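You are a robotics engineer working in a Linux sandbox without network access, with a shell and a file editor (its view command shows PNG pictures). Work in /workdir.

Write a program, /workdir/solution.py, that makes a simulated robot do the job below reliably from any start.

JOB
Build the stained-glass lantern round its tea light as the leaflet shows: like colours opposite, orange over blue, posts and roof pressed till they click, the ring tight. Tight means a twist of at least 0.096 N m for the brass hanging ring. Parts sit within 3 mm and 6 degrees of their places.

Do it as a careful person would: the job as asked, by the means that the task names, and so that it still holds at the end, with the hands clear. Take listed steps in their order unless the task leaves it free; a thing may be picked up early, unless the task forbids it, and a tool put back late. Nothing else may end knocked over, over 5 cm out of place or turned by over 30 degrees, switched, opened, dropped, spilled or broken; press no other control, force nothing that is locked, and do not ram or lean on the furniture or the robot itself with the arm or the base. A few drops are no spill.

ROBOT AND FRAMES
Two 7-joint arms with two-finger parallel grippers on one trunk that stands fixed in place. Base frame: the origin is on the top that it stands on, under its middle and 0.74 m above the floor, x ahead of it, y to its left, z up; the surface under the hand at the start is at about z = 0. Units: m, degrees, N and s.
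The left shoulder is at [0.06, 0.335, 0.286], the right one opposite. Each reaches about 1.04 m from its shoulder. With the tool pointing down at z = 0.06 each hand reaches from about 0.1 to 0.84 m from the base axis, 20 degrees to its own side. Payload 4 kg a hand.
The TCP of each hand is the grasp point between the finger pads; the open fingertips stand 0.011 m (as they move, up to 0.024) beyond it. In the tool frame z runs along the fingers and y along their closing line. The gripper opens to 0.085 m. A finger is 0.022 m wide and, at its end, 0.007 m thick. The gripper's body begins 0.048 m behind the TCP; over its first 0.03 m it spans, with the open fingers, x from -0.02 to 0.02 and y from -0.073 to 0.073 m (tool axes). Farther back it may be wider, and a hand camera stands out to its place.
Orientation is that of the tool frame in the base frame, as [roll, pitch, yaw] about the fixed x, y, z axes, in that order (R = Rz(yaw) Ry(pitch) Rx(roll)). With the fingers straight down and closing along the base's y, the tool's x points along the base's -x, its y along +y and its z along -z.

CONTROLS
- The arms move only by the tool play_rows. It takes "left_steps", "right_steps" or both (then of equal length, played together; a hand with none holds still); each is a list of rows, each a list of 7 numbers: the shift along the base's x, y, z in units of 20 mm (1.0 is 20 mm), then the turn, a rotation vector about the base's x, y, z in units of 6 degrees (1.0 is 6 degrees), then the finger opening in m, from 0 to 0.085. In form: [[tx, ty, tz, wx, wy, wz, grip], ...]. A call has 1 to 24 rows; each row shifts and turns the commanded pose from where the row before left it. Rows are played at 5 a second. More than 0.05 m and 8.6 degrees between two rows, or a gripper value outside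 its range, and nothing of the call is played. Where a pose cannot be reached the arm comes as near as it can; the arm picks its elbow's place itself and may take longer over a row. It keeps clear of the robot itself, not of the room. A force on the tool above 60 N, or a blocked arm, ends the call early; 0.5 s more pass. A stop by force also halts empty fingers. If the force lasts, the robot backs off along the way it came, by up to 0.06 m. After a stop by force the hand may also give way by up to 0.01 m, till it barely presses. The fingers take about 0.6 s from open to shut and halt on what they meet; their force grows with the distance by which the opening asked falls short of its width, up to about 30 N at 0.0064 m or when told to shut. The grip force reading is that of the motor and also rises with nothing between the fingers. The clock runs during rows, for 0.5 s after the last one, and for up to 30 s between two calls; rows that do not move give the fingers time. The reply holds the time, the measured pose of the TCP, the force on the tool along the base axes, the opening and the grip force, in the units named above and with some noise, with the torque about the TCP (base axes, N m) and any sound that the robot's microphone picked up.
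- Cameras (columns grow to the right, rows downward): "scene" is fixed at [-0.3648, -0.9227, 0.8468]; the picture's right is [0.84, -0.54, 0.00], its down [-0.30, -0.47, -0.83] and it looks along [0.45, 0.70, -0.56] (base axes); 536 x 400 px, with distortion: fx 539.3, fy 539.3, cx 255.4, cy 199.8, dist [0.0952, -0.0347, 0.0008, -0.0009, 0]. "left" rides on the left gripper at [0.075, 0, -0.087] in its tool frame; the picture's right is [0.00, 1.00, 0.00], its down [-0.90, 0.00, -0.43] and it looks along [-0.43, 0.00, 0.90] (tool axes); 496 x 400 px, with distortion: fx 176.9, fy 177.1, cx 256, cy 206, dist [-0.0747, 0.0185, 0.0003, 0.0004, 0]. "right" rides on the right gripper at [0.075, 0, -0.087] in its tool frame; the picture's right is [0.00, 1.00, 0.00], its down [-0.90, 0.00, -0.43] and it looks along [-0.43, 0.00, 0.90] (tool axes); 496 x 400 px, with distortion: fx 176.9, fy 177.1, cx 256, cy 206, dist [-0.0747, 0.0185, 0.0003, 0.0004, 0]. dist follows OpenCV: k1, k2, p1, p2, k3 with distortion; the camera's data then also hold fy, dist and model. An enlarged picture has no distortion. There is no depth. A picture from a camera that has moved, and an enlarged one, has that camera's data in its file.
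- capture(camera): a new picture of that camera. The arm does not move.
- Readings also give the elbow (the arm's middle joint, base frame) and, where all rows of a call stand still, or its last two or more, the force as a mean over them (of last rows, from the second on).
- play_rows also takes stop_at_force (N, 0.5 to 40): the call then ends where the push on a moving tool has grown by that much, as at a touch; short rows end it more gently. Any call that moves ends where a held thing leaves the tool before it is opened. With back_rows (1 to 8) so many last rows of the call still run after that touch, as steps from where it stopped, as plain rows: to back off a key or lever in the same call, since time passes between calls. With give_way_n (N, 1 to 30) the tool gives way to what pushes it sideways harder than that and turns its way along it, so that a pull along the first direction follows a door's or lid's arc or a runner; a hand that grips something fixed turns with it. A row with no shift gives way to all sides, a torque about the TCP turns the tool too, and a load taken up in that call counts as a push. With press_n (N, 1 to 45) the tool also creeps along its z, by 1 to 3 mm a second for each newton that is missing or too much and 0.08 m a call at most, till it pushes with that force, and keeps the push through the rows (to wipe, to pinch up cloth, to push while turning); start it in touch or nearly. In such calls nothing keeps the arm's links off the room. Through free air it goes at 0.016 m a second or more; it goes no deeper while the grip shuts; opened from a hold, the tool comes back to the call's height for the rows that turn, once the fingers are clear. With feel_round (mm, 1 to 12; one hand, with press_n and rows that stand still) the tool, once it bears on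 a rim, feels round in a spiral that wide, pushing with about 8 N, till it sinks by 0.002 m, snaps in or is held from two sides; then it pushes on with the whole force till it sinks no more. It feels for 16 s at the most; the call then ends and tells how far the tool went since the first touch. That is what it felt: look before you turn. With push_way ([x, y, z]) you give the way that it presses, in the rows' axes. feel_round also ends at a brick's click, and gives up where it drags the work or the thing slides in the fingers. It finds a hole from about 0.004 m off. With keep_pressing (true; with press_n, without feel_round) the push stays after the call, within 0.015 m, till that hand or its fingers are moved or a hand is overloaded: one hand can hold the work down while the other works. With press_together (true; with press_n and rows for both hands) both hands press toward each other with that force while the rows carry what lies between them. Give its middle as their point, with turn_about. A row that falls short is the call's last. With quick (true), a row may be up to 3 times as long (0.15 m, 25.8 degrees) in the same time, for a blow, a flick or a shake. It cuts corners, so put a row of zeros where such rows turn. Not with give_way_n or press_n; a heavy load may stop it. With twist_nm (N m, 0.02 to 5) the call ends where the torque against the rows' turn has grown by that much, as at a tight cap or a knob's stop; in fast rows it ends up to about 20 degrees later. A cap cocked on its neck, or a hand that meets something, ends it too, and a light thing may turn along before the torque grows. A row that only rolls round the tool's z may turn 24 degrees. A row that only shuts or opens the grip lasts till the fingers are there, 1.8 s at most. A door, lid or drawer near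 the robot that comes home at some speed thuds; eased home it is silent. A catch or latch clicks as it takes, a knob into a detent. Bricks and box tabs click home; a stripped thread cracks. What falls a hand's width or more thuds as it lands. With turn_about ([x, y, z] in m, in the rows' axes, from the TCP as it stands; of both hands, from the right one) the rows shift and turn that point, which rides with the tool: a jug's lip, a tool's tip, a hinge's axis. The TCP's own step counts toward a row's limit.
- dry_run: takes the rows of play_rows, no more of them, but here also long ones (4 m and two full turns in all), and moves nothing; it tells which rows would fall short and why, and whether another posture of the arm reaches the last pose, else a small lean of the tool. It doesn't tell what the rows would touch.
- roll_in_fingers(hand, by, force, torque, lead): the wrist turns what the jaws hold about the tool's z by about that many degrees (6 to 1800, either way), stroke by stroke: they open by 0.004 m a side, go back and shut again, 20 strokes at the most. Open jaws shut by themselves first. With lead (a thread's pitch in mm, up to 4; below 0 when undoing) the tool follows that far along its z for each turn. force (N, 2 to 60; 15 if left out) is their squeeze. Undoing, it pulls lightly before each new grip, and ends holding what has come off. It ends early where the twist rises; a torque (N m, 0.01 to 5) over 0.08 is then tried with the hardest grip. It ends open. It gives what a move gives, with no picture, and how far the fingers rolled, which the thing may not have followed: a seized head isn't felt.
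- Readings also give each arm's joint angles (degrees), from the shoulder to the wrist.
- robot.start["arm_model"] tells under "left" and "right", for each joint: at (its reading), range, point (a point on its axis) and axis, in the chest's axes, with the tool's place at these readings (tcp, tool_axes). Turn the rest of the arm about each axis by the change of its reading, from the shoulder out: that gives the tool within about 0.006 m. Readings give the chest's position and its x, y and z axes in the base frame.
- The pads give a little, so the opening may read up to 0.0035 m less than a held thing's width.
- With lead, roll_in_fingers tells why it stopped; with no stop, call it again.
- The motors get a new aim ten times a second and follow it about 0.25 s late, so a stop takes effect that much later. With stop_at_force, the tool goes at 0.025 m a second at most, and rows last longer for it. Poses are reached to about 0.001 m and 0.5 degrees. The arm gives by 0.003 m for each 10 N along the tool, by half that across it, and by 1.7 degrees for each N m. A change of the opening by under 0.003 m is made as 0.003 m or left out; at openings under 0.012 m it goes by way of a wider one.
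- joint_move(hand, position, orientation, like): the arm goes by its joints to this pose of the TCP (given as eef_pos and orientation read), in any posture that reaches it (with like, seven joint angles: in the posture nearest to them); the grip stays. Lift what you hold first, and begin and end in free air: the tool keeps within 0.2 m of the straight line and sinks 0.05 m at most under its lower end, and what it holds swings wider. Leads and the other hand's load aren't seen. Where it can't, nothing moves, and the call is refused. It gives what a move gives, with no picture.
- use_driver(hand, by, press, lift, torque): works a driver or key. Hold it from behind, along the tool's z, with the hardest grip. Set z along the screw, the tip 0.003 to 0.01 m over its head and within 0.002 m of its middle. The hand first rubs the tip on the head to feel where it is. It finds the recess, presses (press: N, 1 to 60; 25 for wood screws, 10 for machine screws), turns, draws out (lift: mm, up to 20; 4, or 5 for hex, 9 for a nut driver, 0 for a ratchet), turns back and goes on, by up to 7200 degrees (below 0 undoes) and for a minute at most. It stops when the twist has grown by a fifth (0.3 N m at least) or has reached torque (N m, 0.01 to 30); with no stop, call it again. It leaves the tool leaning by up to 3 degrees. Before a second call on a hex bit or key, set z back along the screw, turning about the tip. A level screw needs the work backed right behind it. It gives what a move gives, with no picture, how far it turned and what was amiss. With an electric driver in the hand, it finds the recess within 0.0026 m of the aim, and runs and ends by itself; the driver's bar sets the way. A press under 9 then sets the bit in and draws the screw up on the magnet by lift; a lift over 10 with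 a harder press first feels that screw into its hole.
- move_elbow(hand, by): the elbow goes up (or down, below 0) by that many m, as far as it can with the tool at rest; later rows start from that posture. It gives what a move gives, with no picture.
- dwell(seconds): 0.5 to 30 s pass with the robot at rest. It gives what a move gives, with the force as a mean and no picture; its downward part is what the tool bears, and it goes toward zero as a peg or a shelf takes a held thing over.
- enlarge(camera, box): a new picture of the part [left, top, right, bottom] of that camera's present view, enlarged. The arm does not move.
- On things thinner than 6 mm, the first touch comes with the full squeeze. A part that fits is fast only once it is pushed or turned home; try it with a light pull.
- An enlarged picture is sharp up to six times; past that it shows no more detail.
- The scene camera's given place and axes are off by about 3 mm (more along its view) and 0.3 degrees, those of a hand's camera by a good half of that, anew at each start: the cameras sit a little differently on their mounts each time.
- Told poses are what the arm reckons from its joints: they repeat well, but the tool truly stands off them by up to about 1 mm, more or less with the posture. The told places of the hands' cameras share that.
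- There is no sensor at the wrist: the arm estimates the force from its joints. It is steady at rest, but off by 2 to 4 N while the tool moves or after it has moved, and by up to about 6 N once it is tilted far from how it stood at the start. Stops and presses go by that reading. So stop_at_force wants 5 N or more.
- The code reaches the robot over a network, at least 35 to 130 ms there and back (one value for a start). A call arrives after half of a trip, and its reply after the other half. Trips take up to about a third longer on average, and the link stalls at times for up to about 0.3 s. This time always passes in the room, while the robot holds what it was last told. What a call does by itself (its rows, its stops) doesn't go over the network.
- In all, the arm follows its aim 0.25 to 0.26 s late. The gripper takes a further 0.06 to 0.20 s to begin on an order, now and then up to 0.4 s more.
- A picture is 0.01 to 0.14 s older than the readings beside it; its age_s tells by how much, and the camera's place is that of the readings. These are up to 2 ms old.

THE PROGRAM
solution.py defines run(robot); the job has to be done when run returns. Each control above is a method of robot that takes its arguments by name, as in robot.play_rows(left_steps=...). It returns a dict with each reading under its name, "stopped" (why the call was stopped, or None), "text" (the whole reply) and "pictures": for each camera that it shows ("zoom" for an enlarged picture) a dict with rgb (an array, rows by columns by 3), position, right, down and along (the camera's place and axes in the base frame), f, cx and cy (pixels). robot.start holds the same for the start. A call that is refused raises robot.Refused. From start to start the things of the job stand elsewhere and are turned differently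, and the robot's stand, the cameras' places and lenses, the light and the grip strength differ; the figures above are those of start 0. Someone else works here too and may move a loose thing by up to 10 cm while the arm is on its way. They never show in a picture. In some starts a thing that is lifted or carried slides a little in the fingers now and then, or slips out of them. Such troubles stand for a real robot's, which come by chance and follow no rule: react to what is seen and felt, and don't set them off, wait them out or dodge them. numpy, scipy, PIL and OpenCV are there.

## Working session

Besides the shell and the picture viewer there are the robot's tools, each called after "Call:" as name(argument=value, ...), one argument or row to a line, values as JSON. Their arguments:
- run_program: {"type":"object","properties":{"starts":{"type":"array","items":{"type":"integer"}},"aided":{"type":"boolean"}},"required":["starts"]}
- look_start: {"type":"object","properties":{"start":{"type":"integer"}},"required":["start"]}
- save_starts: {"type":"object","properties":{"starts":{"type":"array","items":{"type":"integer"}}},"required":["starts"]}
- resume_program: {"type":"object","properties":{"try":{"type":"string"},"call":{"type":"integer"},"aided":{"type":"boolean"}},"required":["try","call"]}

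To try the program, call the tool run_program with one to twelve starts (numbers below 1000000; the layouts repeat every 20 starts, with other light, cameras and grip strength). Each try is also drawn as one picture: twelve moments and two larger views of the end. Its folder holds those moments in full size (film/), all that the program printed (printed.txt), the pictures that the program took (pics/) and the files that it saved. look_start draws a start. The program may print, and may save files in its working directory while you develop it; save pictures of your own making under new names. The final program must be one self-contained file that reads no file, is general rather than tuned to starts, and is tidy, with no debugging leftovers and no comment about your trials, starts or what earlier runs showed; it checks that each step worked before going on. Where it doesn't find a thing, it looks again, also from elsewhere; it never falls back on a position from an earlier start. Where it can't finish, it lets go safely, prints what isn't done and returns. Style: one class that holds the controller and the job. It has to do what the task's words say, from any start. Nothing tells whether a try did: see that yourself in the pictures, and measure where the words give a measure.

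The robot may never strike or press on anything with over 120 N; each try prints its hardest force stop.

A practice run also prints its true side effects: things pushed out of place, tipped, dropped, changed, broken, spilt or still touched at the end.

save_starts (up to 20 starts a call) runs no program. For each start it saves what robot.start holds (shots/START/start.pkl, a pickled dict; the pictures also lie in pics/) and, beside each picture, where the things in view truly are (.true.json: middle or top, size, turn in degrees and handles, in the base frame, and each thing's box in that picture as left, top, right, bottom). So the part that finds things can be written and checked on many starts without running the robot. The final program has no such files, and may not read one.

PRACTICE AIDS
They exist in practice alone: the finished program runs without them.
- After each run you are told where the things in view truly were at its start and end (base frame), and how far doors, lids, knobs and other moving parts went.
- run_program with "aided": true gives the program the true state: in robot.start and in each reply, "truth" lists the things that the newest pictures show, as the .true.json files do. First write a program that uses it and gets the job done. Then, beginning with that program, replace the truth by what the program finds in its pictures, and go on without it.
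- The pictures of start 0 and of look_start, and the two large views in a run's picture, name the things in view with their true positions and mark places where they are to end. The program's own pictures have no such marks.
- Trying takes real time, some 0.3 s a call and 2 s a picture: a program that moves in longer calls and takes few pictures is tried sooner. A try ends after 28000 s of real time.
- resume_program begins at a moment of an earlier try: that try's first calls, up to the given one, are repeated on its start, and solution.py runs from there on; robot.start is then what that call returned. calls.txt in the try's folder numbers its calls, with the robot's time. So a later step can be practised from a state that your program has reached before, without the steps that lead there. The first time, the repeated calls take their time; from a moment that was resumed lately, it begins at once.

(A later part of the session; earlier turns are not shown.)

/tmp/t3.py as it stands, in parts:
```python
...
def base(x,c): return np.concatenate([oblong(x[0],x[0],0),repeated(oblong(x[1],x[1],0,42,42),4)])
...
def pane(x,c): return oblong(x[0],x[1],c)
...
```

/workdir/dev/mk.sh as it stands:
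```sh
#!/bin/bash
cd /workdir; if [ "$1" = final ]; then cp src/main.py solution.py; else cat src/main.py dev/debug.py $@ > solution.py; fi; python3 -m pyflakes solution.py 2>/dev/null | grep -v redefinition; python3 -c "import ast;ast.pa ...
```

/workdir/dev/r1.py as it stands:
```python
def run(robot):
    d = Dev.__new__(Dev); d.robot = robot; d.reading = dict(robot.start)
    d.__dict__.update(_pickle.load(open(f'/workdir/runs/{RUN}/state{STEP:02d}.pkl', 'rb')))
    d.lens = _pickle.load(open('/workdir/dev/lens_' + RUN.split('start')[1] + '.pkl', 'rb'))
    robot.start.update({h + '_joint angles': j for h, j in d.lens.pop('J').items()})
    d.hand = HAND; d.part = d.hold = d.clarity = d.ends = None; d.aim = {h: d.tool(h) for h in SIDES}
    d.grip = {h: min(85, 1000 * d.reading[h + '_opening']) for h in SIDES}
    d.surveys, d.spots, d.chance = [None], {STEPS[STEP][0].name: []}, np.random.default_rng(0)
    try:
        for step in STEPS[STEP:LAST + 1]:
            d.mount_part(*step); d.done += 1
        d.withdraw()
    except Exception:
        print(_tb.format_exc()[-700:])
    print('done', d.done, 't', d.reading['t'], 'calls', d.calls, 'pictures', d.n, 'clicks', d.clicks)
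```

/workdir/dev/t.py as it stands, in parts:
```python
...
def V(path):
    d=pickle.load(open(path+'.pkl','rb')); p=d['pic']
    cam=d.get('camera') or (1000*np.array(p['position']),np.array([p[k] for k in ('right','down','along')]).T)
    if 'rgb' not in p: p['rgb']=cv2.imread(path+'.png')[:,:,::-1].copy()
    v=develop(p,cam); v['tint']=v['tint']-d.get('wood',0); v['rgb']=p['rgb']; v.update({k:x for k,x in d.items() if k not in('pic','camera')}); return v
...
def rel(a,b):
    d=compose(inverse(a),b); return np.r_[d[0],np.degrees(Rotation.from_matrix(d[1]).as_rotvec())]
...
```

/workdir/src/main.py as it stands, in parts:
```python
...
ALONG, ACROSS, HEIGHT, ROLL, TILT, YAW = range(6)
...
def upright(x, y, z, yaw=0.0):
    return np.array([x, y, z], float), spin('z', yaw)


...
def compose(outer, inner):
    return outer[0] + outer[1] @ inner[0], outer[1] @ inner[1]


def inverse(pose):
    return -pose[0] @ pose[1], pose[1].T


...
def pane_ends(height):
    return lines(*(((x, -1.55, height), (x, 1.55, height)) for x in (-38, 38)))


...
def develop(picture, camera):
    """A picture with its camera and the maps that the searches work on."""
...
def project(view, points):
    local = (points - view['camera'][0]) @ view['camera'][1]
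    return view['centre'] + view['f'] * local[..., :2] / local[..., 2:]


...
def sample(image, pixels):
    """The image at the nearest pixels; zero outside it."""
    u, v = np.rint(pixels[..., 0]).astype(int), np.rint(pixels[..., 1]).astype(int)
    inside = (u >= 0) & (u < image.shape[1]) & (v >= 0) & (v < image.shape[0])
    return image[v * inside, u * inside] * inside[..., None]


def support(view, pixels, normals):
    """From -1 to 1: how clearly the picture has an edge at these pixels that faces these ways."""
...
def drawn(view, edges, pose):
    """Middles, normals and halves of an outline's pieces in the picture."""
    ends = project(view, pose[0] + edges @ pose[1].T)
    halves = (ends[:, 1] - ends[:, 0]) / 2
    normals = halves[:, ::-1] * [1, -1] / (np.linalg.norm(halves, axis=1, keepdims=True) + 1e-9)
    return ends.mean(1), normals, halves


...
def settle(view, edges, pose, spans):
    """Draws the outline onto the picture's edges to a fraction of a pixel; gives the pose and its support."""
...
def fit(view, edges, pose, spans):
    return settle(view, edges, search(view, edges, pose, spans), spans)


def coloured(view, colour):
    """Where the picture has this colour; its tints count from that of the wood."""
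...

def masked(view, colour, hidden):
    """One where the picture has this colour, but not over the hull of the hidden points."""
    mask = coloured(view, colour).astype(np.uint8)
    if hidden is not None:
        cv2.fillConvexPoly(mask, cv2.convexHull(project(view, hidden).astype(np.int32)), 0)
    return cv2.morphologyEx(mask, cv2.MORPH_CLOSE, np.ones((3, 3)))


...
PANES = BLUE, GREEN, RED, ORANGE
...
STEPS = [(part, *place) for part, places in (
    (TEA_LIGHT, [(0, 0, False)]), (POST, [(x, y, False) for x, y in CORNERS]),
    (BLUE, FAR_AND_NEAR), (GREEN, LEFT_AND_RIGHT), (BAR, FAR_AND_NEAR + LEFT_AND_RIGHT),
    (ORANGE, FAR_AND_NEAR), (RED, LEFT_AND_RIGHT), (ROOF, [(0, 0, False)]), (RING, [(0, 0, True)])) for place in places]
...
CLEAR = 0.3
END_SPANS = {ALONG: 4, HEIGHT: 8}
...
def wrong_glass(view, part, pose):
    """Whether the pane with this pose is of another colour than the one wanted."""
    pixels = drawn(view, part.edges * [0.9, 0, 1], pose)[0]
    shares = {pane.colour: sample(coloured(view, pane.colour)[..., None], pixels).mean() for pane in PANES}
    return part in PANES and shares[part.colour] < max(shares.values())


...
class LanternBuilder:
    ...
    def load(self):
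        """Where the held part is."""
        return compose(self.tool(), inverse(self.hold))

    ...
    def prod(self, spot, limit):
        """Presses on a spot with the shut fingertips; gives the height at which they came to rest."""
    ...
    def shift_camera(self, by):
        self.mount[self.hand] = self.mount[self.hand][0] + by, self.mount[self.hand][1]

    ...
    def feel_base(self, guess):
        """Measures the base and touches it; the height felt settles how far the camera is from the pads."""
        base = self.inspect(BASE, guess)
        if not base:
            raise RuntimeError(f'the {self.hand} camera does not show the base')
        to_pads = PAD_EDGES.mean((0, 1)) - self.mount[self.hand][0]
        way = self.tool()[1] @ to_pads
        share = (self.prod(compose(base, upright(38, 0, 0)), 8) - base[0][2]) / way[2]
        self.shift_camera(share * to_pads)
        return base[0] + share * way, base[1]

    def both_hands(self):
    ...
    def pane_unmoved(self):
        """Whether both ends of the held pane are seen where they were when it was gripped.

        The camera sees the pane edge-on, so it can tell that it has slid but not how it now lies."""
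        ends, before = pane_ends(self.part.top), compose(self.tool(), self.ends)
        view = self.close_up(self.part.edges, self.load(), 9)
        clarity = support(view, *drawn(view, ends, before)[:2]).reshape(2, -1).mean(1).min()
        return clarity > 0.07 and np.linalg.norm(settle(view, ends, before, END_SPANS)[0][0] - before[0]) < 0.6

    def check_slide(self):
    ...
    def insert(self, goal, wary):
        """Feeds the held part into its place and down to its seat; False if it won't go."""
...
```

View /tmp/a.png

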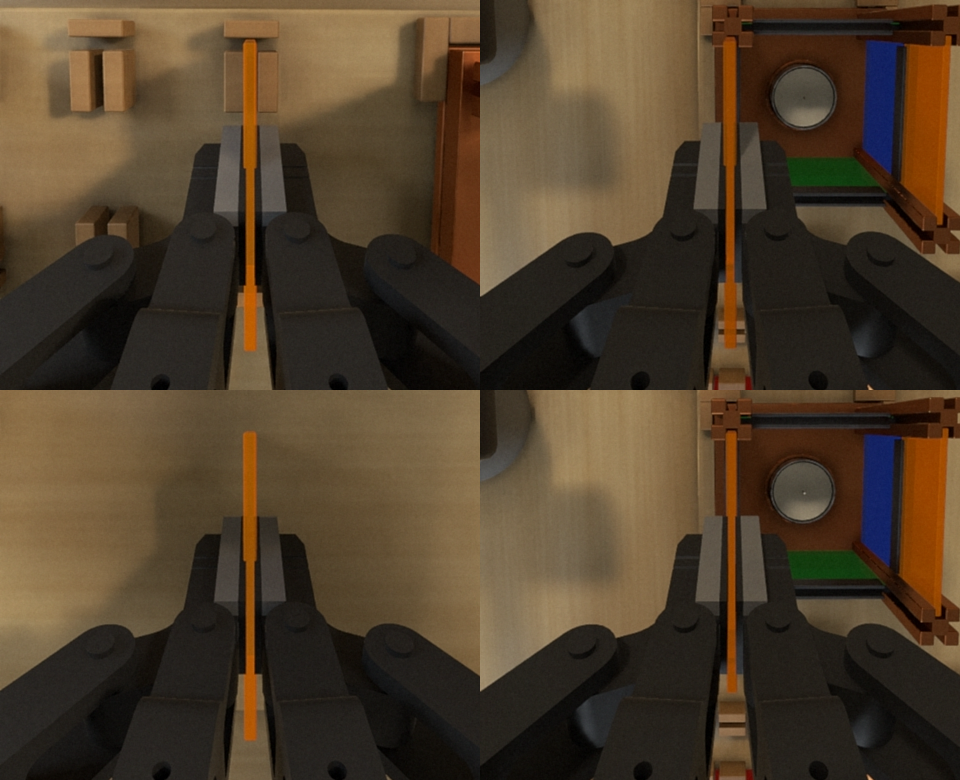

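```bash
cd /workdir; cat dev/t.py | head -30; cat > /tmp/pane.py <<'EOF'
import sys,glob,pickle,re,os
sys.path.insert(0,'/workdir/src')
import numpy as np, cv2
from main import *
P={p.name:p for p in PANES}
def loadv(f):
    r=pickle.load(open(f,'rb')); rgb=cv2.imread(f[:-3]+'png')[:,:,::-1]
    v=develop({**r['pic'],'rgb':rgb},r['camera']); v['tint']=v['tint']-r['wood']; v['rgb']=rgb
    return r,v
out=[]
for d in sorted(glob.glob('runs/02[1478]_start*')):
    L=open(d+'/log.txt').read()
    ref=None
    for f in sorted(glob.glob(d+'/p*.pkl')):
        if not ('check_hold' in f or 'pane_unmoved' in f): continue
        st=int(os.path.basename(f).split('_')[1])
        if STEPS[min(st,18)][0] not in PANES: continue
        r,v=loadv(f); part=P[r['part']]
        if 'check_hold' in f:
            ref=(f,r,v)
        elif ref:
            out.append((ref[0],f))
pickle.dump(out,open('/tmp/pairs.pkl','wb')); print(len(out))
EOF
python3 /tmp/pane.py
```

```text
import sys, pickle, glob; sys.path.insert(0,'/workdir/src')
from main import *
np.set_printoptions(precision=2,suppress=True,linewidth=220)
def V(path):
    d=pickle.load(open(path+'.pkl','rb')); p=d['pic']
    cam=d.get('camera') or (1000*np.array(p['position']),np.array([p[k] for k in ('right','down','along')]).T)
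    if 'rgb' not in p: p['rgb']=cv2.imread(path+'.png')[:,:,::-1].copy()
    v=develop(p,cam); v['tint']=v['tint']-d.get('wood',0); v['rgb']=p['rgb']; v.update({k:x for k,x in d.items() if k not in('pic','camera')}); return v
def tool(v,h): return 1000*np.array(v['read'][h+'_eef_pos']), spin('xyz',v['read'][h+'_orientation'])
def draw(v, items, s=3, pad=14, size=None, txt=''):
    E=[project(v,p[0]+e@p[1].T) for e,p in items]
    A=np.concatenate(E).reshape(-1,2); lo=np.clip(A.min(0)-pad,0,[480,380]).astype(int); hi=np.clip(A.max(0)+pad,lo+10,[495,393]).astype(int)
    im=v['rgb'][lo[1]:hi[1],lo[0]:hi[0],::-1]
    if size: s=min(size[0]/im.shape[1],size[1]/im.shape[0])
    im=cv2.resize((255*(im/255.)**0.75).astype(np.uint8),None,fx=s,fy=s,interpolation=cv2.INTER_CUBIC)
    for k,e in enumerate(E):
        for a,b in (e-lo+0.5)*s-0.5:
            m=(a+b)/2; a=m+(a-m)*.5; b=m+(b-m)*.5
            cv2.line(im,tuple((a*16).astype(int)),tuple((b*16).astype(int)),[(255,255,0),(255,0,255),(0,255,255)][k%3],1,cv2.LINE_AA,4)
    if size:
        o=np.zeros((size[1],size[0],3),np.uint8); o[:im.shape[0],:im.shape[1]]=im[:size[1],:size[0]]; im=o
    cv2.putText(im,txt,(2,12),0,0.4,(0,0,0),3); cv2.putText(im,txt,(2,12),0,0.4,(255,255,255),1)
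    return im
def tile(ims,cols,out='/tmp/a.png'):
    H=max(i.shape[0] for i in ims);W=max(i.shape[1] for i in ims); R=-(-len(ims)//cols)
    s=np.zeros((H*R,W*cols,3),np.uint8)
    for k,i in enumerate(ims): s[k//cols*H:k//cols*H+i.shape[0],k%cols*W:k%cols*W+i.shape[1]]=i
    cv2.imwrite(out,s)
def rel(a,b):
    d=compose(inverse(a),b); return np.r_[d[0],np.degrees(Rotation.from_matrix(d[1]).as_rotvec())]
296
```

```bash
cd /workdir; cat > /tmp/pane2.py <<'EOF'
import sys; sys.path.insert(0,'/workdir/dev')
from t import *
import re,os
P={p.name:p for p in PANES}
pairs=pickle.load(open('/tmp/pairs.pkl','rb'))
rows=[]
for a,b in pairs:
    va,vb=V(a[:-4]),V(b[:-4]); part=P[va['part']]
    la=compose(va['tool'],inverse(va['hold']))
    seen,q=fit(va,part.edges,la,{ALONG:4,ACROSS:1.5})
    hold=compose(inverse(seen),va['tool']) if q>CLEAR else va['hold']
    la=compose(va['tool'],inverse(hold))
    ends=pane_ends(part.top)
    E=compose(inverse(va['tool']),settle(va,ends,la,END_SPANS)[0])
    before=compose(vb['tool'],E)
    cl=support(vb,*drawn(vb,ends,before)[:2]).reshape(2,-1).mean(1)
    sh=rel(before,settle(vb,ends,before,END_SPANS)[0])[:3]
    xs=np.arange(-50,50.01,0.2)
    prof=[]
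    for v,pose in ((va,compose(va['tool'],E)),(vb,before)):
        pts=np.array([[(x,y,part.top) for y in (-0.6,0,0.6)] for x in xs])
        px=project(v,pose[0]+pts@pose[1].T).astype(np.float32)
        prof.append((cv2.remap(v['tint'].astype(np.float32),px,None,cv2.INTER_LINEAR).mean(1), sample(coloured(v,part.colour)[...,None],px).mean((1,2)), cv2.remap(np.ascontiguousarray(v['rgb']).astype(np.float32),px,None,cv2.INTER_LINEAR).mean(1)))
    L=open(os.path.dirname(b)+'/log.txt').read()
    # what followed
    n=os.path.basename(a)[:-4]; k=L.index(n) if n in L else -1
    rows.append(dict(a=a,b=b,part=part.name,cl=cl,sh=sh,prof=prof,ok=cl.min()>0.07 and np.linalg.norm(sh)<0.6))
pickle.dump(rows,open('/tmp/rows.pkl','wb'))
print(len(rows),sum(not r['ok'] for r in rows))
EOF
python3 /tmp/pane2.py
cat > /tmp/pane3.py <<'EOF'
import pickle,numpy as np,cv2
np.set_printoptions(precision=2,suppress=True)
rows=pickle.load(open('/tmp/rows.pkl','rb'))
xs=np.arange(-50,50.01,0.2)
def ins(m,lo,hi): return [m[(s*xs>lo)&(s*xs<hi)].mean() for s in (-1,1)]
sel=[]
for r in rows:
    i0,i1=ins(r['prof'][0][1],35,37),ins(r['prof'][1][1],35,37)
    r['i0'],r['i1']=i0,i1
    if not r['ok'] or min(i1)<0.9 or min(i0)<0.9: sel.append(r)
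print(len(sel))
ims=[]
for r in sel:
    im=np.zeros((15,900,3),np.uint8)
    for k in (0,1): im[7*k:7*k+7,:501]=r['prof'][k][2][None,:,::-1]
    cv2.putText(im,f"{r['b'][5:-17]} {'ok ' if r['ok'] else 'ALM'} cl{r['cl']} sh{np.linalg.norm(r['sh']):.1f} {min(r['i0']):.1f} {min(r['i1']):.1f}",(505,11),0,0.36,(255,255,255),1)
    ims.append(im)
cv2.imwrite('/tmp/a.png',np.vstack(ims))
EOF
python3 /tmp/pane3.py
```

```text
296 43
46
```

View /tmp/a.png

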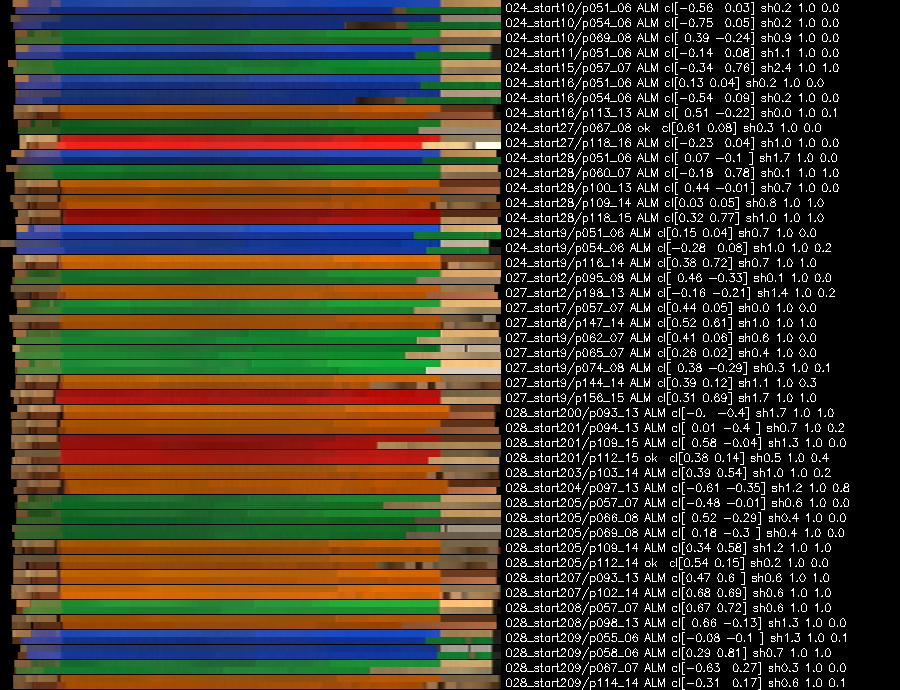

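```bash
cd /workdir; python3 - <<'EOF'
s=open('src/main.py').read()
def rep(a,b,n=1):
    global s
    assert s.count(a)==n,(s.count(a),a)
    s=s.replace(a,b)
rep('''def masked(view, colour, hidden):''','''def share(view, colour, edges, pose):
    """How much of the outline lies on this colour."""
    return sample(coloured(view, colour)[..., None], drawn(view, edges, pose)[0]).mean()


def masked(view, colour, hidden):''')
rep('''    pixels = drawn(view, part.edges * [0.9, 0, 1], pose)[0]
    shares = {pane.colour: sample(coloured(view, pane.colour)[..., None], pixels).mean() for pane in PANES}
''','''    shares = {pane.colour: share(view, pane.colour, part.edges * [0.9, 0, 1], pose) for pane in PANES}
''')
rep('''        return clarity > 0.07 and np.linalg.norm(settle(view, ends, before, END_SPANS)[0][0] - before[0]) < 0.6
''','''        shift = np.linalg.norm(settle(view, ends, before, END_SPANS)[0][0] - before[0])
        return clarity > 0.07 and shift < 0.6 and share(view, self.part.colour, ends * [0.96, 0.4, 1], before) > 0.8
''')
rep('''        share = (self.prod(compose(base, upright(38, 0, 0)), 8) - base[0][2]) / way[2]
        self.shift_camera(share * to_pads)
        return base[0] + share * way, base[1]
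''','''        error = (self.prod(compose(base, upright(38, 0, 0)), 8) - base[0][2]) / way[2]
        self.shift_camera(error * to_pads)
        return base[0] + error * way, base[1]
''')
open('src/main.py','w').write(s)
t=open('/tmp/pane2.py').read()
t=t.replace("rows.append(dict(","rows.append(dict(g=share(vb,part.colour,ends*[0.96,0.4,1],before),")
t+='''
import collections
print(collections.Counter((bool(r['ok']),round(float(r['g']),2)) for r in rows))
'''
open('/tmp/pane2.py','w').write(t)
EOF
python3 /tmp/pane2.py; awk 'length>120' src/main.py
cat > /tmp/plan.py <<'EOF'
SALT = 5; FAR = 0.85
CHANCES = [0.0] + [0.12] * 4 + [0.25] * 4 + [0.5] * 4
EOF
dev/mk.sh dev/h1.py /tmp/plan.py
```

```text
296 43
Counter({(True, 1.0): 250, (False, 0.5): 28, (False, 1.0): 14, (True, 0.5): 3, (False, 0.83): 1})
```

Call:
run_program(
  starts=[0,1,2,3,4,5,6,7,8,10,11,12],
  aided=true,
)

```text
start 0: the program ran to its end; ended at 738 s after 504 calls; force stops 0; side effects: none; picture: runs/029_start0/film.png
truly, at the start (base frame, m): white tea light middle [0.32, 0.2, 0.023], turned -90.0 degrees; tall blue pane middle [0.213, 0.065, 0.045], turned 0.0 degrees; grey glazing bar middle [0.213, 0.245, 0.028], turned 0.0 degrees; short orange pane middle [0.213, -0.165, 0.035], turned 0.0 degrees; tall blue pane middle [0.213, 0.11, 0.045], turned 0.0 degrees; grey glazing bar middle [0.213, 0.285, 0.028], turned 0.0 degrees; short orange pane middle [0.213, -0.21, 0.035], turned 0.0 degrees; tall green pane middle [0.213, 0.155, 0.045], turned 0.0 degrees; grey glazing bar middle [0.213, 0.325, 0.028], turned 0.0 degrees; short red pane middle [0.213, -0.255, 0.035], turned 0.0 degrees; tall green pane middle [0.213, 0.2, 0.045], turned 0.0 degrees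; grey glazing bar middle [0.213, 0.365, 0.028], turned 0.0 degrees; short red pane middle [0.213, -0.3, 0.035], turned 0.0 degrees; grooved lantern post middle [0.273, -0.365, 0.073], turned -90.0 degrees; grooved lantern post middle [0.273, -0.425, 0.073], turned -90.0 degrees; grooved lantern post middle [0.217, -0.365, 0.073], turned -90.0 degrees
truly, at the end (base frame, m): white tea light middle [0.23, -0.051, 0.037], turned -89.0 degrees; tall blue pane middle [0.187, -0.051, 0.059], turned 90.0 degrees; grey glazing bar middle [0.272, -0.051, 0.09], turned 90.0 degrees; short orange pane middle [0.213, -0.165, 0.035], turned 0.0 degrees; tall blue pane middle [0.272, -0.051, 0.059], turned 90.0 degrees; grey glazing bar middle [0.23, -0.008, 0.09], turned 0.0 degrees; short orange pane middle [0.213, -0.21, 0.035], turned 0.0 degrees; tall green pane middle [0.229, -0.008, 0.059], turned 0.0 degrees; grey glazing bar middle [0.188, -0.051, 0.09], turned 90.0 degrees; short red pane middle [0.213, -0.255, 0.035], turned 0.0 degrees; tall green pane middle [0.229, -0.092, 0.059], turned 0.0 degrees; grey glazing bar middle [0.23, -0.092, 0.09], turned 0.0 degrees; short red pane middle [0.213, -0.3, 0.035], turned 0.0 degrees; grooved lantern post middle [0.272, -0.008, 0.077], turned -91.0 degrees; grooved lantern post middle [0.188, -0.008, 0.077], turned -90.0 degrees; grooved lantern post middle [0.272, -0.092, 0.077], turned -91.0 degrees
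drops at [10, 12]
The lantern is built.
t 737.6 calls 504 pictures 114 clicks 4

start 1: the program ran to its end; ended at 876 s after 582 calls; force stops 0; side effects: none; picture: runs/029_start1/film.png
truly, at the start (base frame, m): white tea light middle [0.32, 0.2, 0.023], turned -90.0 degrees; tall blue pane middle [0.213, 0.065, 0.045], turned 0.0 degrees; grey glazing bar middle [0.213, 0.245, 0.028], turned 0.0 degrees; short orange pane middle [0.213, -0.165, 0.035], turned 0.0 degrees; tall blue pane middle [0.213, 0.11, 0.045], turned 0.0 degrees; grey glazing bar middle [0.213, 0.285, 0.028], turned 0.0 degrees; short orange pane middle [0.213, -0.21, 0.035], turned 0.0 degrees; tall green pane middle [0.213, 0.155, 0.045], turned 0.0 degrees; grey glazing bar middle [0.213, 0.325, 0.028], turned 0.0 degrees; short red pane middle [0.213, -0.255, 0.035], turned 0.0 degrees; tall green pane middle [0.213, 0.2, 0.045], turned 0.0 degrees; grey glazing bar middle [0.213, 0.365, 0.028], turned 0.0 degrees; short red pane middle [0.213, -0.3, 0.035], turned 0.0 degrees; grooved lantern post middle [0.273, -0.365, 0.073], turned -90.0 degrees; grooved lantern post middle [0.273, -0.425, 0.073], turned -90.0 degrees; grooved lantern post middle [0.217, -0.365, 0.073], turned -90.0 degrees
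truly, at the end (base frame, m): white tea light middle [0.229, -0.05, 0.037], turned -90.0 degrees; tall blue pane middle [0.188, -0.05, 0.059], turned 90.0 degrees; grey glazing bar middle [0.229, -0.008, 0.09], turned 0.0 degrees; short orange pane middle [0.213, -0.165, 0.035], turned 0.0 degrees; tall blue pane middle [0.272, -0.05, 0.059], turned 90.0 degrees; grey glazing bar middle [0.272, -0.049, 0.09], turned 90.0 degrees; short orange pane middle [0.213, -0.21, 0.035], turned 0.0 degrees; tall green pane middle [0.229, -0.008, 0.059], turned 0.0 degrees; grey glazing bar middle [0.23, -0.091, 0.09], turned 0.0 degrees; short red pane middle [0.213, -0.255, 0.035], turned 0.0 degrees; tall green pane middle [0.23, -0.092, 0.059], turned 0.0 degrees; grey glazing bar middle [0.188, -0.05, 0.09], turned 90.0 degrees; short red pane middle [0.213, -0.3, 0.035], turned 0.0 degrees; grooved lantern post middle [0.272, -0.008, 0.077], turned -90.0 degrees; grooved lantern post middle [0.188, -0.008, 0.077], turned -90.0 degrees; grooved lantern post middle [0.272, -0.092, 0.077], turned -90.0 degrees
drops at [6, 9, 10]
The lantern is built.
t 876.2 calls 582 pictures 141 clicks 4

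start 2: the program ran to its end; ended at 1173 s after 739 calls; force stops 0; side effects: none; picture: runs/029_start2/film.png
truly, at the start (base frame, m): white tea light middle [0.32, 0.2, 0.023], turned -90.0 degrees; tall blue pane middle [0.213, 0.065, 0.045], turned 0.0 degrees; grey glazing bar middle [0.213, 0.245, 0.028], turned 0.0 degrees; short orange pane middle [0.213, -0.165, 0.035], turned 0.0 degrees; tall blue pane middle [0.213, 0.11, 0.045], turned 0.0 degrees; grey glazing bar middle [0.213, 0.285, 0.028], turned 0.0 degrees; short orange pane middle [0.213, -0.21, 0.035], turned 0.0 degrees; tall green pane middle [0.213, 0.155, 0.045], turned 0.0 degrees; grey glazing bar middle [0.213, 0.325, 0.028], turned 0.0 degrees; short red pane middle [0.213, -0.255, 0.035], turned 0.0 degrees; tall green pane middle [0.213, 0.2, 0.045], turned 0.0 degrees; grey glazing bar middle [0.213, 0.365, 0.028], turned 0.0 degrees; short red pane middle [0.213, -0.3, 0.035], turned 0.0 degrees; grooved lantern post middle [0.273, -0.365, 0.073], turned -90.0 degrees; grooved lantern post middle [0.273, -0.425, 0.073], turned -90.0 degrees; grooved lantern post middle [0.217, -0.365, 0.073], turned -90.0 degrees
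truly, at the end (base frame, m): white tea light middle [0.23, -0.051, 0.037], turned -89.0 degrees; tall blue pane middle [0.272, -0.049, 0.059], turned 90.0 degrees; grey glazing bar middle [0.23, -0.092, 0.09], turned 0.0 degrees; short orange pane middle [0.213, -0.165, 0.035], turned 0.0 degrees; tall blue pane middle [0.188, -0.05, 0.059], turned 90.0 degrees; grey glazing bar middle [0.273, -0.05, 0.09], turned 90.0 degrees; short orange pane middle [0.213, -0.21, 0.035], turned 0.0 degrees; tall green pane middle [0.23, -0.092, 0.059], turned 0.0 degrees; grey glazing bar middle [0.188, -0.05, 0.09], turned 90.0 degrees; short red pane middle [0.213, -0.255, 0.035], turned 0.0 degrees; tall green pane middle [0.23, -0.008, 0.059], turned 0.0 degrees; grey glazing bar middle [0.23, -0.008, 0.09], turned 0.0 degrees; short red pane middle [0.213, -0.3, 0.035], turned 0.0 degrees; grooved lantern post middle [0.272, -0.008, 0.077], turned -89.0 degrees; grooved lantern post middle [0.188, -0.008, 0.077], turned -90.0 degrees; grooved lantern post middle [0.272, -0.092, 0.077], turned -89.0 degrees
drops at [5, 7, 9, 11, 12]
The lantern is built.
t 1173.2 calls 739 pictures 175 clicks 4

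start 3: the program ran to its end; ended at 1646 s after 991 calls; force stops 0; side effects: none; picture: runs/029_start3/film.png
truly, at the start (base frame, m): white tea light middle [0.32, 0.2, 0.023], turned -90.0 degrees; tall blue pane middle [0.213, 0.065, 0.045], turned 0.0 degrees; grey glazing bar middle [0.213, 0.245, 0.028], turned 0.0 degrees; short orange pane middle [0.213, -0.165, 0.035], turned 0.0 degrees; tall blue pane middle [0.213, 0.11, 0.045], turned 0.0 degrees; grey glazing bar middle [0.213, 0.285, 0.028], turned 0.0 degrees; short orange pane middle [0.213, -0.21, 0.035], turned 0.0 degrees; tall green pane middle [0.213, 0.155, 0.045], turned 0.0 degrees; grey glazing bar middle [0.213, 0.325, 0.028], turned 0.0 degrees; short red pane middle [0.213, -0.255, 0.035], turned 0.0 degrees; tall green pane middle [0.213, 0.2, 0.045], turned 0.0 degrees; grey glazing bar middle [0.213, 0.365, 0.028], turned 0.0 degrees; short red pane middle [0.213, -0.3, 0.035], turned 0.0 degrees; grooved lantern post middle [0.273, -0.365, 0.073], turned -90.0 degrees; grooved lantern post middle [0.273, -0.425, 0.073], turned -90.0 degrees; grooved lantern post middle [0.217, -0.365, 0.073], turned -90.0 degrees
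truly, at the end (base frame, m): white tea light middle [0.228, -0.05, 0.037], turned -90.0 degrees; tall blue pane middle [0.27, -0.05, 0.059], turned -90.0 degrees; grey glazing bar middle [0.229, -0.092, 0.09], turned 0.0 degrees; short orange pane middle [0.212, -0.165, 0.035], turned 0.0 degrees; tall blue pane middle [0.186, -0.05, 0.059], turned -89.0 degrees; grey glazing bar middle [0.27, -0.05, 0.09], turned 90.0 degrees; short orange pane middle [0.212, -0.21, 0.035], turned 0.0 degrees; tall green pane middle [0.228, -0.008, 0.059], turned 0.0 degrees; grey glazing bar middle [0.228, -0.008, 0.09], turned 0.0 degrees; short red pane middle [0.212, -0.255, 0.035], turned 0.0 degrees; tall green pane middle [0.229, -0.092, 0.059], turned 1.0 degrees; grey glazing bar middle [0.186, -0.05, 0.09], turned 91.0 degrees; short red pane middle [0.213, -0.3, 0.035], turned 0.0 degrees; grooved lantern post middle [0.27, -0.007, 0.077], turned -89.0 degrees; grooved lantern post middle [0.27, -0.091, 0.077], turned -89.0 degrees; grooved lantern post middle [0.187, -0.092, 0.077], turned -90.0 degrees
drops at [2, 5, 6, 9, 10]
The lantern is built.
t 1645.6 calls 991 pictures 202 clicks 4

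start 4: the program ran to its end; ended at 572 s after 336 calls; force stops 0; side effects: none; picture: runs/029_start4/film.png
truly, at the start (base frame, m): white tea light middle [0.32, 0.2, 0.023], turned -90.0 degrees; tall blue pane middle [0.213, 0.065, 0.045], turned 0.0 degrees; grey glazing bar middle [0.213, 0.245, 0.028], turned 0.0 degrees; short orange pane middle [0.213, -0.165, 0.035], turned 0.0 degrees; tall blue pane middle [0.213, 0.11, 0.045], turned 0.0 degrees; grey glazing bar middle [0.213, 0.285, 0.028], turned 0.0 degrees; short orange pane middle [0.213, -0.21, 0.035], turned 0.0 degrees; tall green pane middle [0.213, 0.155, 0.045], turned 0.0 degrees; grey glazing bar middle [0.213, 0.325, 0.028], turned 0.0 degrees; short red pane middle [0.213, -0.255, 0.035], turned 0.0 degrees; tall green pane middle [0.213, 0.2, 0.045], turned 0.0 degrees; grey glazing bar middle [0.213, 0.365, 0.028], turned 0.0 degrees; short red pane middle [0.213, -0.3, 0.035], turned 0.0 degrees; grooved lantern post middle [0.273, -0.365, 0.073], turned -90.0 degrees; grooved lantern post middle [0.273, -0.425, 0.073], turned -90.0 degrees; grooved lantern post middle [0.217, -0.365, 0.073], turned -90.0 degrees
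truly, at the end (base frame, m): white tea light middle [0.23, -0.05, 0.037], turned -90.0 degrees; tall blue pane middle [0.213, 0.065, 0.045], turned 0.0 degrees; grey glazing bar middle [0.213, 0.245, 0.028], turned 0.0 degrees; short orange pane middle [0.213, -0.165, 0.035], turned 0.0 degrees; tall blue pane middle [0.213, 0.11, 0.045], turned 0.0 degrees; grey glazing bar middle [0.213, 0.285, 0.028], turned 0.0 degrees; short orange pane middle [0.213, -0.21, 0.035], turned 0.0 degrees; tall green pane middle [0.213, 0.155, 0.045], turned 0.0 degrees; grey glazing bar middle [0.213, 0.325, 0.028], turned 0.0 degrees; short red pane middle [0.213, -0.255, 0.035], turned 0.0 degrees; tall green pane middle [0.213, 0.2, 0.045], turned 0.0 degrees; grey glazing bar middle [0.213, 0.365, 0.028], turned 0.0 degrees; short red pane middle [0.213, -0.3, 0.035], turned 0.0 degrees; grooved lantern post middle [0.309, -0.034, 0.023], turned -179.0 degrees; grooved lantern post middle [0.271, -0.091, 0.077], turned -90.0 degrees; grooved lantern post middle [0.271, -0.007, 0.077], turned -90.0 degrees
drops at [1, 8, 10, 12]
Stopped: no post could be found and picked up.
Not done: post, blue pane, blue pane, green pane, green pane, glazing bar, glazing bar, glazing bar, glazing bar.
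t 571.5 calls 335 pictures 75 clicks 3

start 5: the program ran to its end; ended at 948 s after 658 calls; force stops 0; side effects: none; picture: runs/029_start5/film.png
truly, at the start (base frame, m): white tea light middle [0.32, 0.2, 0.023], turned -90.0 degrees; tall blue pane middle [0.213, 0.065, 0.045], turned 0.0 degrees; grey glazing bar middle [0.213, 0.245, 0.028], turned 0.0 degrees; short orange pane middle [0.213, -0.165, 0.035], turned 0.0 degrees; tall blue pane middle [0.213, 0.11, 0.045], turned 0.0 degrees; grey glazing bar middle [0.213, 0.285, 0.028], turned 0.0 degrees; short orange pane middle [0.213, -0.21, 0.035], turned 0.0 degrees; tall green pane middle [0.213, 0.155, 0.045], turned 0.0 degrees; grey glazing bar middle [0.213, 0.325, 0.028], turned 0.0 degrees; short red pane middle [0.213, -0.255, 0.035], turned 0.0 degrees; tall green pane middle [0.213, 0.2, 0.045], turned 0.0 degrees; grey glazing bar middle [0.213, 0.365, 0.028], turned 0.0 degrees; short red pane middle [0.213, -0.3, 0.035], turned 0.0 degrees; grooved lantern post middle [0.273, -0.365, 0.073], turned -90.0 degrees; grooved lantern post middle [0.273, -0.425, 0.073], turned -90.0 degrees; grooved lantern post middle [0.217, -0.365, 0.073], turned -90.0 degrees
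truly, at the end (base frame, m): white tea light middle [0.231, -0.05, 0.037], turned -90.0 degrees; tall blue pane middle [0.273, -0.05, 0.059], turned 90.0 degrees; grey glazing bar middle [0.23, -0.008, 0.09], turned 0.0 degrees; short orange pane middle [0.213, -0.165, 0.035], turned 0.0 degrees; tall blue pane middle [0.188, -0.049, 0.059], turned 90.0 degrees; grey glazing bar middle [0.272, -0.049, 0.09], turned 90.0 degrees; short orange pane middle [0.213, -0.21, 0.035], turned 0.0 degrees; tall green pane middle [0.231, -0.008, 0.059], turned 0.0 degrees; grey glazing bar middle [0.23, -0.092, 0.09], turned 180.0 degrees; short red pane middle [0.213, -0.255, 0.035], turned 0.0 degrees; tall green pane middle [0.231, -0.092, 0.059], turned 0.0 degrees; grey glazing bar middle [0.188, -0.05, 0.09], turned 90.0 degrees; short red pane middle [0.213, -0.3, 0.035], turned 0.0 degrees; grooved lantern post middle [0.272, -0.008, 0.077], turned -90.0 degrees; grooved lantern post middle [0.189, -0.008, 0.077], turned -90.0 degrees; grooved lantern post middle [0.273, -0.092, 0.077], turned -90.0 degrees
drops at [5, 9, 10, 12]
The lantern is built.
t 948.0 calls 658 pictures 168 clicks 4

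start 6: the program ran to its end; ended at 900 s after 589 calls; force stops 0; side effects: none; picture: runs/029_start6/film.png
truly, at the start (base frame, m): white tea light middle [0.32, 0.2, 0.023], turned -90.0 degrees; tall blue pane middle [0.213, 0.065, 0.045], turned 0.0 degrees; grey glazing bar middle [0.213, 0.245, 0.028], turned 0.0 degrees; short orange pane middle [0.213, -0.165, 0.035], turned 0.0 degrees; tall blue pane middle [0.213, 0.11, 0.045], turned 0.0 degrees; grey glazing bar middle [0.213, 0.285, 0.028], turned 0.0 degrees; short orange pane middle [0.213, -0.21, 0.035], turned 0.0 degrees; tall green pane middle [0.213, 0.155, 0.045], turned 0.0 degrees; grey glazing bar middle [0.213, 0.325, 0.028], turned 0.0 degrees; short red pane middle [0.213, -0.255, 0.035], turned 0.0 degrees; tall green pane middle [0.213, 0.2, 0.045], turned 0.0 degrees; grey glazing bar middle [0.213, 0.365, 0.028], turned 0.0 degrees; short red pane middle [0.213, -0.3, 0.035], turned 0.0 degrees; grooved lantern post middle [0.273, -0.365, 0.073], turned -90.0 degrees; grooved lantern post middle [0.273, -0.425, 0.073], turned -90.0 degrees; grooved lantern post middle [0.217, -0.365, 0.073], turned -90.0 degrees
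truly, at the end (base frame, m): white tea light middle [0.229, -0.05, 0.037], turned -90.0 degrees; tall blue pane middle [0.188, -0.051, 0.059], turned 90.0 degrees; grey glazing bar middle [0.272, -0.05, 0.09], turned 90.0 degrees; short orange pane middle [0.213, -0.165, 0.035], turned 0.0 degrees; tall blue pane middle [0.272, -0.051, 0.059], turned 90.0 degrees; grey glazing bar middle [0.23, -0.008, 0.09], turned -180.0 degrees; short orange pane middle [0.213, -0.21, 0.035], turned 0.0 degrees; tall green pane middle [0.229, -0.008, 0.059], turned 0.0 degrees; grey glazing bar middle [0.188, -0.05, 0.09], turned 90.0 degrees; short red pane middle [0.213, -0.255, 0.035], turned 0.0 degrees; tall green pane middle [0.229, -0.093, 0.059], turned 0.0 degrees; grey glazing bar middle [0.23, -0.092, 0.09], turned -1.0 degrees; short red pane middle [0.213, -0.3, 0.035], turned 0.0 degrees; grooved lantern post middle [0.272, -0.008, 0.077], turned -90.0 degrees; grooved lantern post middle [0.188, -0.092, 0.077], turned 180.0 degrees; grooved lantern post middle [0.272, -0.093, 0.077], turned -90.0 degrees
drops at [3, 10, 12]
The lantern is built.
t 900.2 calls 589 pictures 132 clicks 4

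start 7: the program ran to its end; ended at 1128 s after 813 calls; force stops 0; side effects: none; picture: runs/029_start7/film.png
truly, at the start (base frame, m): white tea light middle [0.32, 0.2, 0.023], turned -90.0 degrees; tall blue pane middle [0.213, 0.065, 0.045], turned 0.0 degrees; grey glazing bar middle [0.213, 0.245, 0.028], turned 0.0 degrees; short orange pane middle [0.213, -0.165, 0.035], turned 0.0 degrees; tall blue pane middle [0.213, 0.11, 0.045], turned 0.0 degrees; grey glazing bar middle [0.213, 0.285, 0.028], turned 0.0 degrees; short orange pane middle [0.213, -0.21, 0.035], turned 0.0 degrees; tall green pane middle [0.213, 0.155, 0.045], turned 0.0 degrees; grey glazing bar middle [0.213, 0.325, 0.028], turned 0.0 degrees; short red pane middle [0.213, -0.255, 0.035], turned 0.0 degrees; tall green pane middle [0.213, 0.2, 0.045], turned 0.0 degrees; grey glazing bar middle [0.213, 0.365, 0.028], turned 0.0 degrees; short red pane middle [0.213, -0.3, 0.035], turned 0.0 degrees; grooved lantern post middle [0.273, -0.365, 0.073], turned -90.0 degrees; grooved lantern post middle [0.273, -0.425, 0.073], turned -90.0 degrees; grooved lantern post middle [0.217, -0.365, 0.073], turned -90.0 degrees
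truly, at the end (base frame, m): white tea light middle [0.231, -0.05, 0.037], turned -82.0 degrees; tall blue pane middle [0.188, -0.05, 0.059], turned 90.0 degrees; grey glazing bar middle [0.23, -0.092, 0.09], turned -180.0 degrees; short orange pane middle [0.213, -0.165, 0.035], turned 0.0 degrees; tall blue pane middle [0.272, -0.049, 0.059], turned 90.0 degrees; grey glazing bar middle [0.272, -0.049, 0.09], turned 91.0 degrees; short orange pane middle [0.213, -0.21, 0.035], turned 0.0 degrees; tall green pane middle [0.23, -0.008, 0.059], turned 0.0 degrees; grey glazing bar middle [0.23, -0.008, 0.09], turned 0.0 degrees; short red pane middle [0.213, -0.255, 0.035], turned 0.0 degrees; tall green pane middle [0.23, -0.092, 0.059], turned 0.0 degrees; grey glazing bar middle [0.188, -0.05, 0.09], turned 90.0 degrees; short red pane middle [0.213, -0.3, 0.035], turned 0.0 degrees; grooved lantern post middle [0.272, -0.008, 0.077], turned -90.0 degrees; grooved lantern post middle [0.188, -0.008, 0.077], turned -89.0 degrees; grooved lantern post middle [0.272, -0.092, 0.077], turned -90.0 degrees
drops at [9, 10]
The lantern is built.
t 1128.2 calls 813 pictures 176 clicks 4

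start 8: the program ran to its end; ended at 948 s after 478 calls; force stops 0; side effects: none; picture: runs/029_start8/film.png
truly, at the start (base frame, m): white tea light middle [0.32, 0.2, 0.023], turned -90.0 degrees; tall blue pane middle [0.213, 0.065, 0.045], turned 0.0 degrees; grey glazing bar middle [0.213, 0.245, 0.028], turned 0.0 degrees; short orange pane middle [0.213, -0.165, 0.035], turned 0.0 degrees; tall blue pane middle [0.213, 0.11, 0.045], turned 0.0 degrees; grey glazing bar middle [0.213, 0.285, 0.028], turned 0.0 degrees; short orange pane middle [0.213, -0.21, 0.035], turned 0.0 degrees; tall green pane middle [0.213, 0.155, 0.045], turned 0.0 degrees; grey glazing bar middle [0.213, 0.325, 0.028], turned 0.0 degrees; short red pane middle [0.213, -0.255, 0.035], turned 0.0 degrees; tall green pane middle [0.213, 0.2, 0.045], turned 0.0 degrees; grey glazing bar middle [0.213, 0.365, 0.028], turned 0.0 degrees; short red pane middle [0.213, -0.3, 0.035], turned 0.0 degrees; grooved lantern post middle [0.273, -0.365, 0.073], turned -90.0 degrees; grooved lantern post middle [0.273, -0.425, 0.073], turned -90.0 degrees; grooved lantern post middle [0.217, -0.365, 0.073], turned -90.0 degrees
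truly, at the end (base frame, m): white tea light middle [0.23, -0.05, 0.037], turned -90.0 degrees; tall blue pane middle [0.188, -0.05, 0.059], turned 90.0 degrees; grey glazing bar middle [0.213, 0.245, 0.028], turned 0.0 degrees; short orange pane middle [0.213, -0.165, 0.035], turned 0.0 degrees; tall blue pane middle [0.272, -0.051, 0.059], turned 89.0 degrees; grey glazing bar middle [0.213, 0.285, 0.028], turned 0.0 degrees; short orange pane middle [0.213, -0.21, 0.035], turned 0.0 degrees; tall green pane middle [0.23, -0.092, 0.059], turned 0.0 degrees; grey glazing bar middle [0.213, 0.325, 0.028], turned 0.0 degrees; short red pane middle [0.213, -0.255, 0.035], turned 0.0 degrees; tall green pane middle [0.233, 0.025, 0.025], turned -17.0 degrees; grey glazing bar middle [0.213, 0.365, 0.028], turned 0.0 degrees; short red pane middle [0.213, -0.3, 0.035], turned 0.0 degrees; grooved lantern post middle [0.273, -0.009, 0.078], turned -91.0 degrees; grooved lantern post middle [0.188, -0.008, 0.077], turned -90.0 degrees; grooved lantern post middle [0.272, -0.092, 0.077], turned -90.0 degrees
drops at [7, 10, 11, 12]
Stopped: no green pane could be found and picked up.
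Not done: green pane, glazing bar, glazing bar, glazing bar, glazing bar.
t 947.7 calls 478 pictures 101 clicks 3

start 10: the program ran to its end; ended at 711 s after 490 calls; force stops 0; side effects: none; picture: runs/029_start10/film.png
truly, at the start (base frame, m): white tea light middle [0.32, 0.2, 0.023], turned -90.0 degrees; tall blue pane middle [0.213, 0.065, 0.045], turned 0.0 degrees; grey glazing bar middle [0.213, 0.245, 0.028], turned 0.0 degrees; short orange pane middle [0.213, -0.165, 0.035], turned 0.0 degrees; tall blue pane middle [0.213, 0.11, 0.045], turned 0.0 degrees; grey glazing bar middle [0.213, 0.285, 0.028], turned 0.0 degrees; short orange pane middle [0.213, -0.21, 0.035], turned 0.0 degrees; tall green pane middle [0.213, 0.155, 0.045], turned 0.0 degrees; grey glazing bar middle [0.213, 0.325, 0.028], turned 0.0 degrees; short red pane middle [0.213, -0.255, 0.035], turned 0.0 degrees; tall green pane middle [0.213, 0.2, 0.045], turned 0.0 degrees; grey glazing bar middle [0.213, 0.365, 0.028], turned 0.0 degrees; short red pane middle [0.213, -0.3, 0.035], turned 0.0 degrees; grooved lantern post middle [0.273, -0.365, 0.073], turned -90.0 degrees; grooved lantern post middle [0.273, -0.425, 0.073], turned -90.0 degrees; grooved lantern post middle [0.217, -0.365, 0.073], turned -90.0 degrees
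truly, at the end (base frame, m): white tea light middle [0.23, -0.051, 0.037], turned -90.0 degrees; tall blue pane middle [0.188, -0.05, 0.059], turned 90.0 degrees; grey glazing bar middle [0.271, -0.05, 0.09], turned 90.0 degrees; short orange pane middle [0.213, -0.165, 0.035], turned 0.0 degrees; tall blue pane middle [0.271, -0.05, 0.059], turned 90.0 degrees; grey glazing bar middle [0.23, -0.008, 0.09], turned 0.0 degrees; short orange pane middle [0.213, -0.21, 0.035], turned 0.0 degrees; tall green pane middle [0.229, -0.008, 0.059], turned 0.0 degrees; grey glazing bar middle [0.188, -0.05, 0.09], turned 90.0 degrees; short red pane middle [0.213, -0.255, 0.035], turned 0.0 degrees; tall green pane middle [0.23, -0.092, 0.059], turned 0.0 degrees; grey glazing bar middle [0.23, -0.092, 0.09], turned 0.0 degrees; short red pane middle [0.213, -0.3, 0.035], turned 0.0 degrees; grooved lantern post middle [0.272, -0.008, 0.077], turned -90.0 degrees; grooved lantern post middle [0.188, -0.008, 0.077], turned -90.0 degrees; grooved lantern post middle [0.272, -0.092, 0.077], turned -90.0 degrees
drops at [10, 12]
The lantern is built.
t 710.7 calls 490 pictures 123 clicks 4

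start 11: the program ran to its end; ended at 870 s after 576 calls; force stops 0; side effects: none; picture: runs/029_start11/film.png
truly, at the start (base frame, m): white tea light middle [0.32, 0.2, 0.023], turned -90.0 degrees; tall blue pane middle [0.213, 0.065, 0.045], turned 0.0 degrees; grey glazing bar middle [0.213, 0.245, 0.028], turned 0.0 degrees; short orange pane middle [0.213, -0.165, 0.035], turned 0.0 degrees; tall blue pane middle [0.213, 0.11, 0.045], turned 0.0 degrees; grey glazing bar middle [0.213, 0.285, 0.028], turned 0.0 degrees; short orange pane middle [0.213, -0.21, 0.035], turned 0.0 degrees; tall green pane middle [0.213, 0.155, 0.045], turned 0.0 degrees; grey glazing bar middle [0.213, 0.325, 0.028], turned 0.0 degrees; short red pane middle [0.213, -0.255, 0.035], turned 0.0 degrees; tall green pane middle [0.213, 0.2, 0.045], turned 0.0 degrees; grey glazing bar middle [0.213, 0.365, 0.028], turned 0.0 degrees; short red pane middle [0.213, -0.3, 0.035], turned 0.0 degrees; grooved lantern post middle [0.273, -0.365, 0.073], turned -90.0 degrees; grooved lantern post middle [0.273, -0.425, 0.073], turned -90.0 degrees; grooved lantern post middle [0.217, -0.365, 0.073], turned -90.0 degrees
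truly, at the end (base frame, m): white tea light middle [0.23, -0.05, 0.037], turned -90.0 degrees; tall blue pane middle [0.189, -0.05, 0.059], turned 90.0 degrees; grey glazing bar middle [0.23, -0.093, 0.09], turned 0.0 degrees; short orange pane middle [0.213, -0.165, 0.035], turned 0.0 degrees; tall blue pane middle [0.272, -0.05, 0.059], turned 90.0 degrees; grey glazing bar middle [0.272, -0.05, 0.09], turned 90.0 degrees; short orange pane middle [0.213, -0.21, 0.035], turned 0.0 degrees; tall green pane middle [0.23, -0.009, 0.059], turned 0.0 degrees; grey glazing bar middle [0.23, -0.009, 0.09], turned 0.0 degrees; short red pane middle [0.213, -0.255, 0.035], turned 0.0 degrees; tall green pane middle [0.23, -0.093, 0.059], turned 0.0 degrees; grey glazing bar middle [0.189, -0.051, 0.09], turned 90.0 degrees; short red pane middle [0.213, -0.3, 0.035], turned 0.0 degrees; grooved lantern post middle [0.272, -0.008, 0.077], turned -90.0 degrees; grooved lantern post middle [0.188, -0.009, 0.077], turned -90.0 degrees; grooved lantern post middle [0.272, -0.093, 0.077], turned -90.0 degrees
drops at [9, 10, 12]
The lantern is built.
t 870.4 calls 576 pictures 134 clicks 4

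start 12: the program ran to its end; ended at 438 s after 291 calls; force stops 0; side effects: gl low0 is still touched; picture: runs/029_start12/film.png
truly, at the start (base frame, m): white tea light middle [0.32, 0.2, 0.023], turned -90.0 degrees; tall blue pane middle [0.213, 0.065, 0.045], turned 0.0 degrees; grey glazing bar middle [0.213, 0.245, 0.028], turned 0.0 degrees; short orange pane middle [0.213, -0.165, 0.035], turned 0.0 degrees; tall blue pane middle [0.213, 0.11, 0.045], turned 0.0 degrees; grey glazing bar middle [0.213, 0.285, 0.028], turned 0.0 degrees; short orange pane middle [0.213, -0.21, 0.035], turned 0.0 degrees; tall green pane middle [0.213, 0.155, 0.045], turned 0.0 degrees; grey glazing bar middle [0.213, 0.325, 0.028], turned 0.0 degrees; short red pane middle [0.213, -0.255, 0.035], turned 0.0 degrees; tall green pane middle [0.213, 0.2, 0.045], turned 0.0 degrees; grey glazing bar middle [0.213, 0.365, 0.028], turned 0.0 degrees; short red pane middle [0.213, -0.3, 0.035], turned 0.0 degrees; grooved lantern post middle [0.273, -0.365, 0.073], turned -90.0 degrees; grooved lantern post middle [0.273, -0.425, 0.073], turned -90.0 degrees; grooved lantern post middle [0.217, -0.365, 0.073], turned -90.0 degrees
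truly, at the end (base frame, m): white tea light middle [0.23, -0.05, 0.037], turned -90.0 degrees; tall blue pane middle [0.161, 0.079, 0.28], turned 0.0 degrees; grey glazing bar middle [0.213, 0.245, 0.028], turned 0.0 degrees; short orange pane middle [0.213, -0.165, 0.035], turned 0.0 degrees; tall blue pane middle [0.271, -0.049, 0.059], turned 90.0 degrees; grey glazing bar middle [0.213, 0.285, 0.028], turned 0.0 degrees; short orange pane middle [0.213, -0.21, 0.035], turned 0.0 degrees; tall green pane middle [0.213, 0.155, 0.045], turned 0.0 degrees; grey glazing bar middle [0.213, 0.325, 0.028], turned 0.0 degrees; short red pane middle [0.213, -0.255, 0.035], turned 0.0 degrees; tall green pane middle [0.213, 0.2, 0.045], turned 0.0 degrees; grey glazing bar middle [0.213, 0.365, 0.028], turned 0.0 degrees; short red pane middle [0.213, -0.3, 0.035], turned 0.0 degrees; grooved lantern post middle [0.272, -0.008, 0.077], turned -90.0 degrees; grooved lantern post middle [0.188, -0.008, 0.077], turned -90.0 degrees; grooved lantern post middle [0.272, -0.092, 0.077], turned -90.0 degrees
drops at [6, 7, 10, 11, 12]
Stopped: the right hand was held up on its way.
Stopped: the right hand was held up on its way.
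Not done: blue pane, green pane, green pane, glazing bar, glazing bar, glazing bar, glazing bar.
t 438.1 calls 288 pictures 59 clicks 4
```

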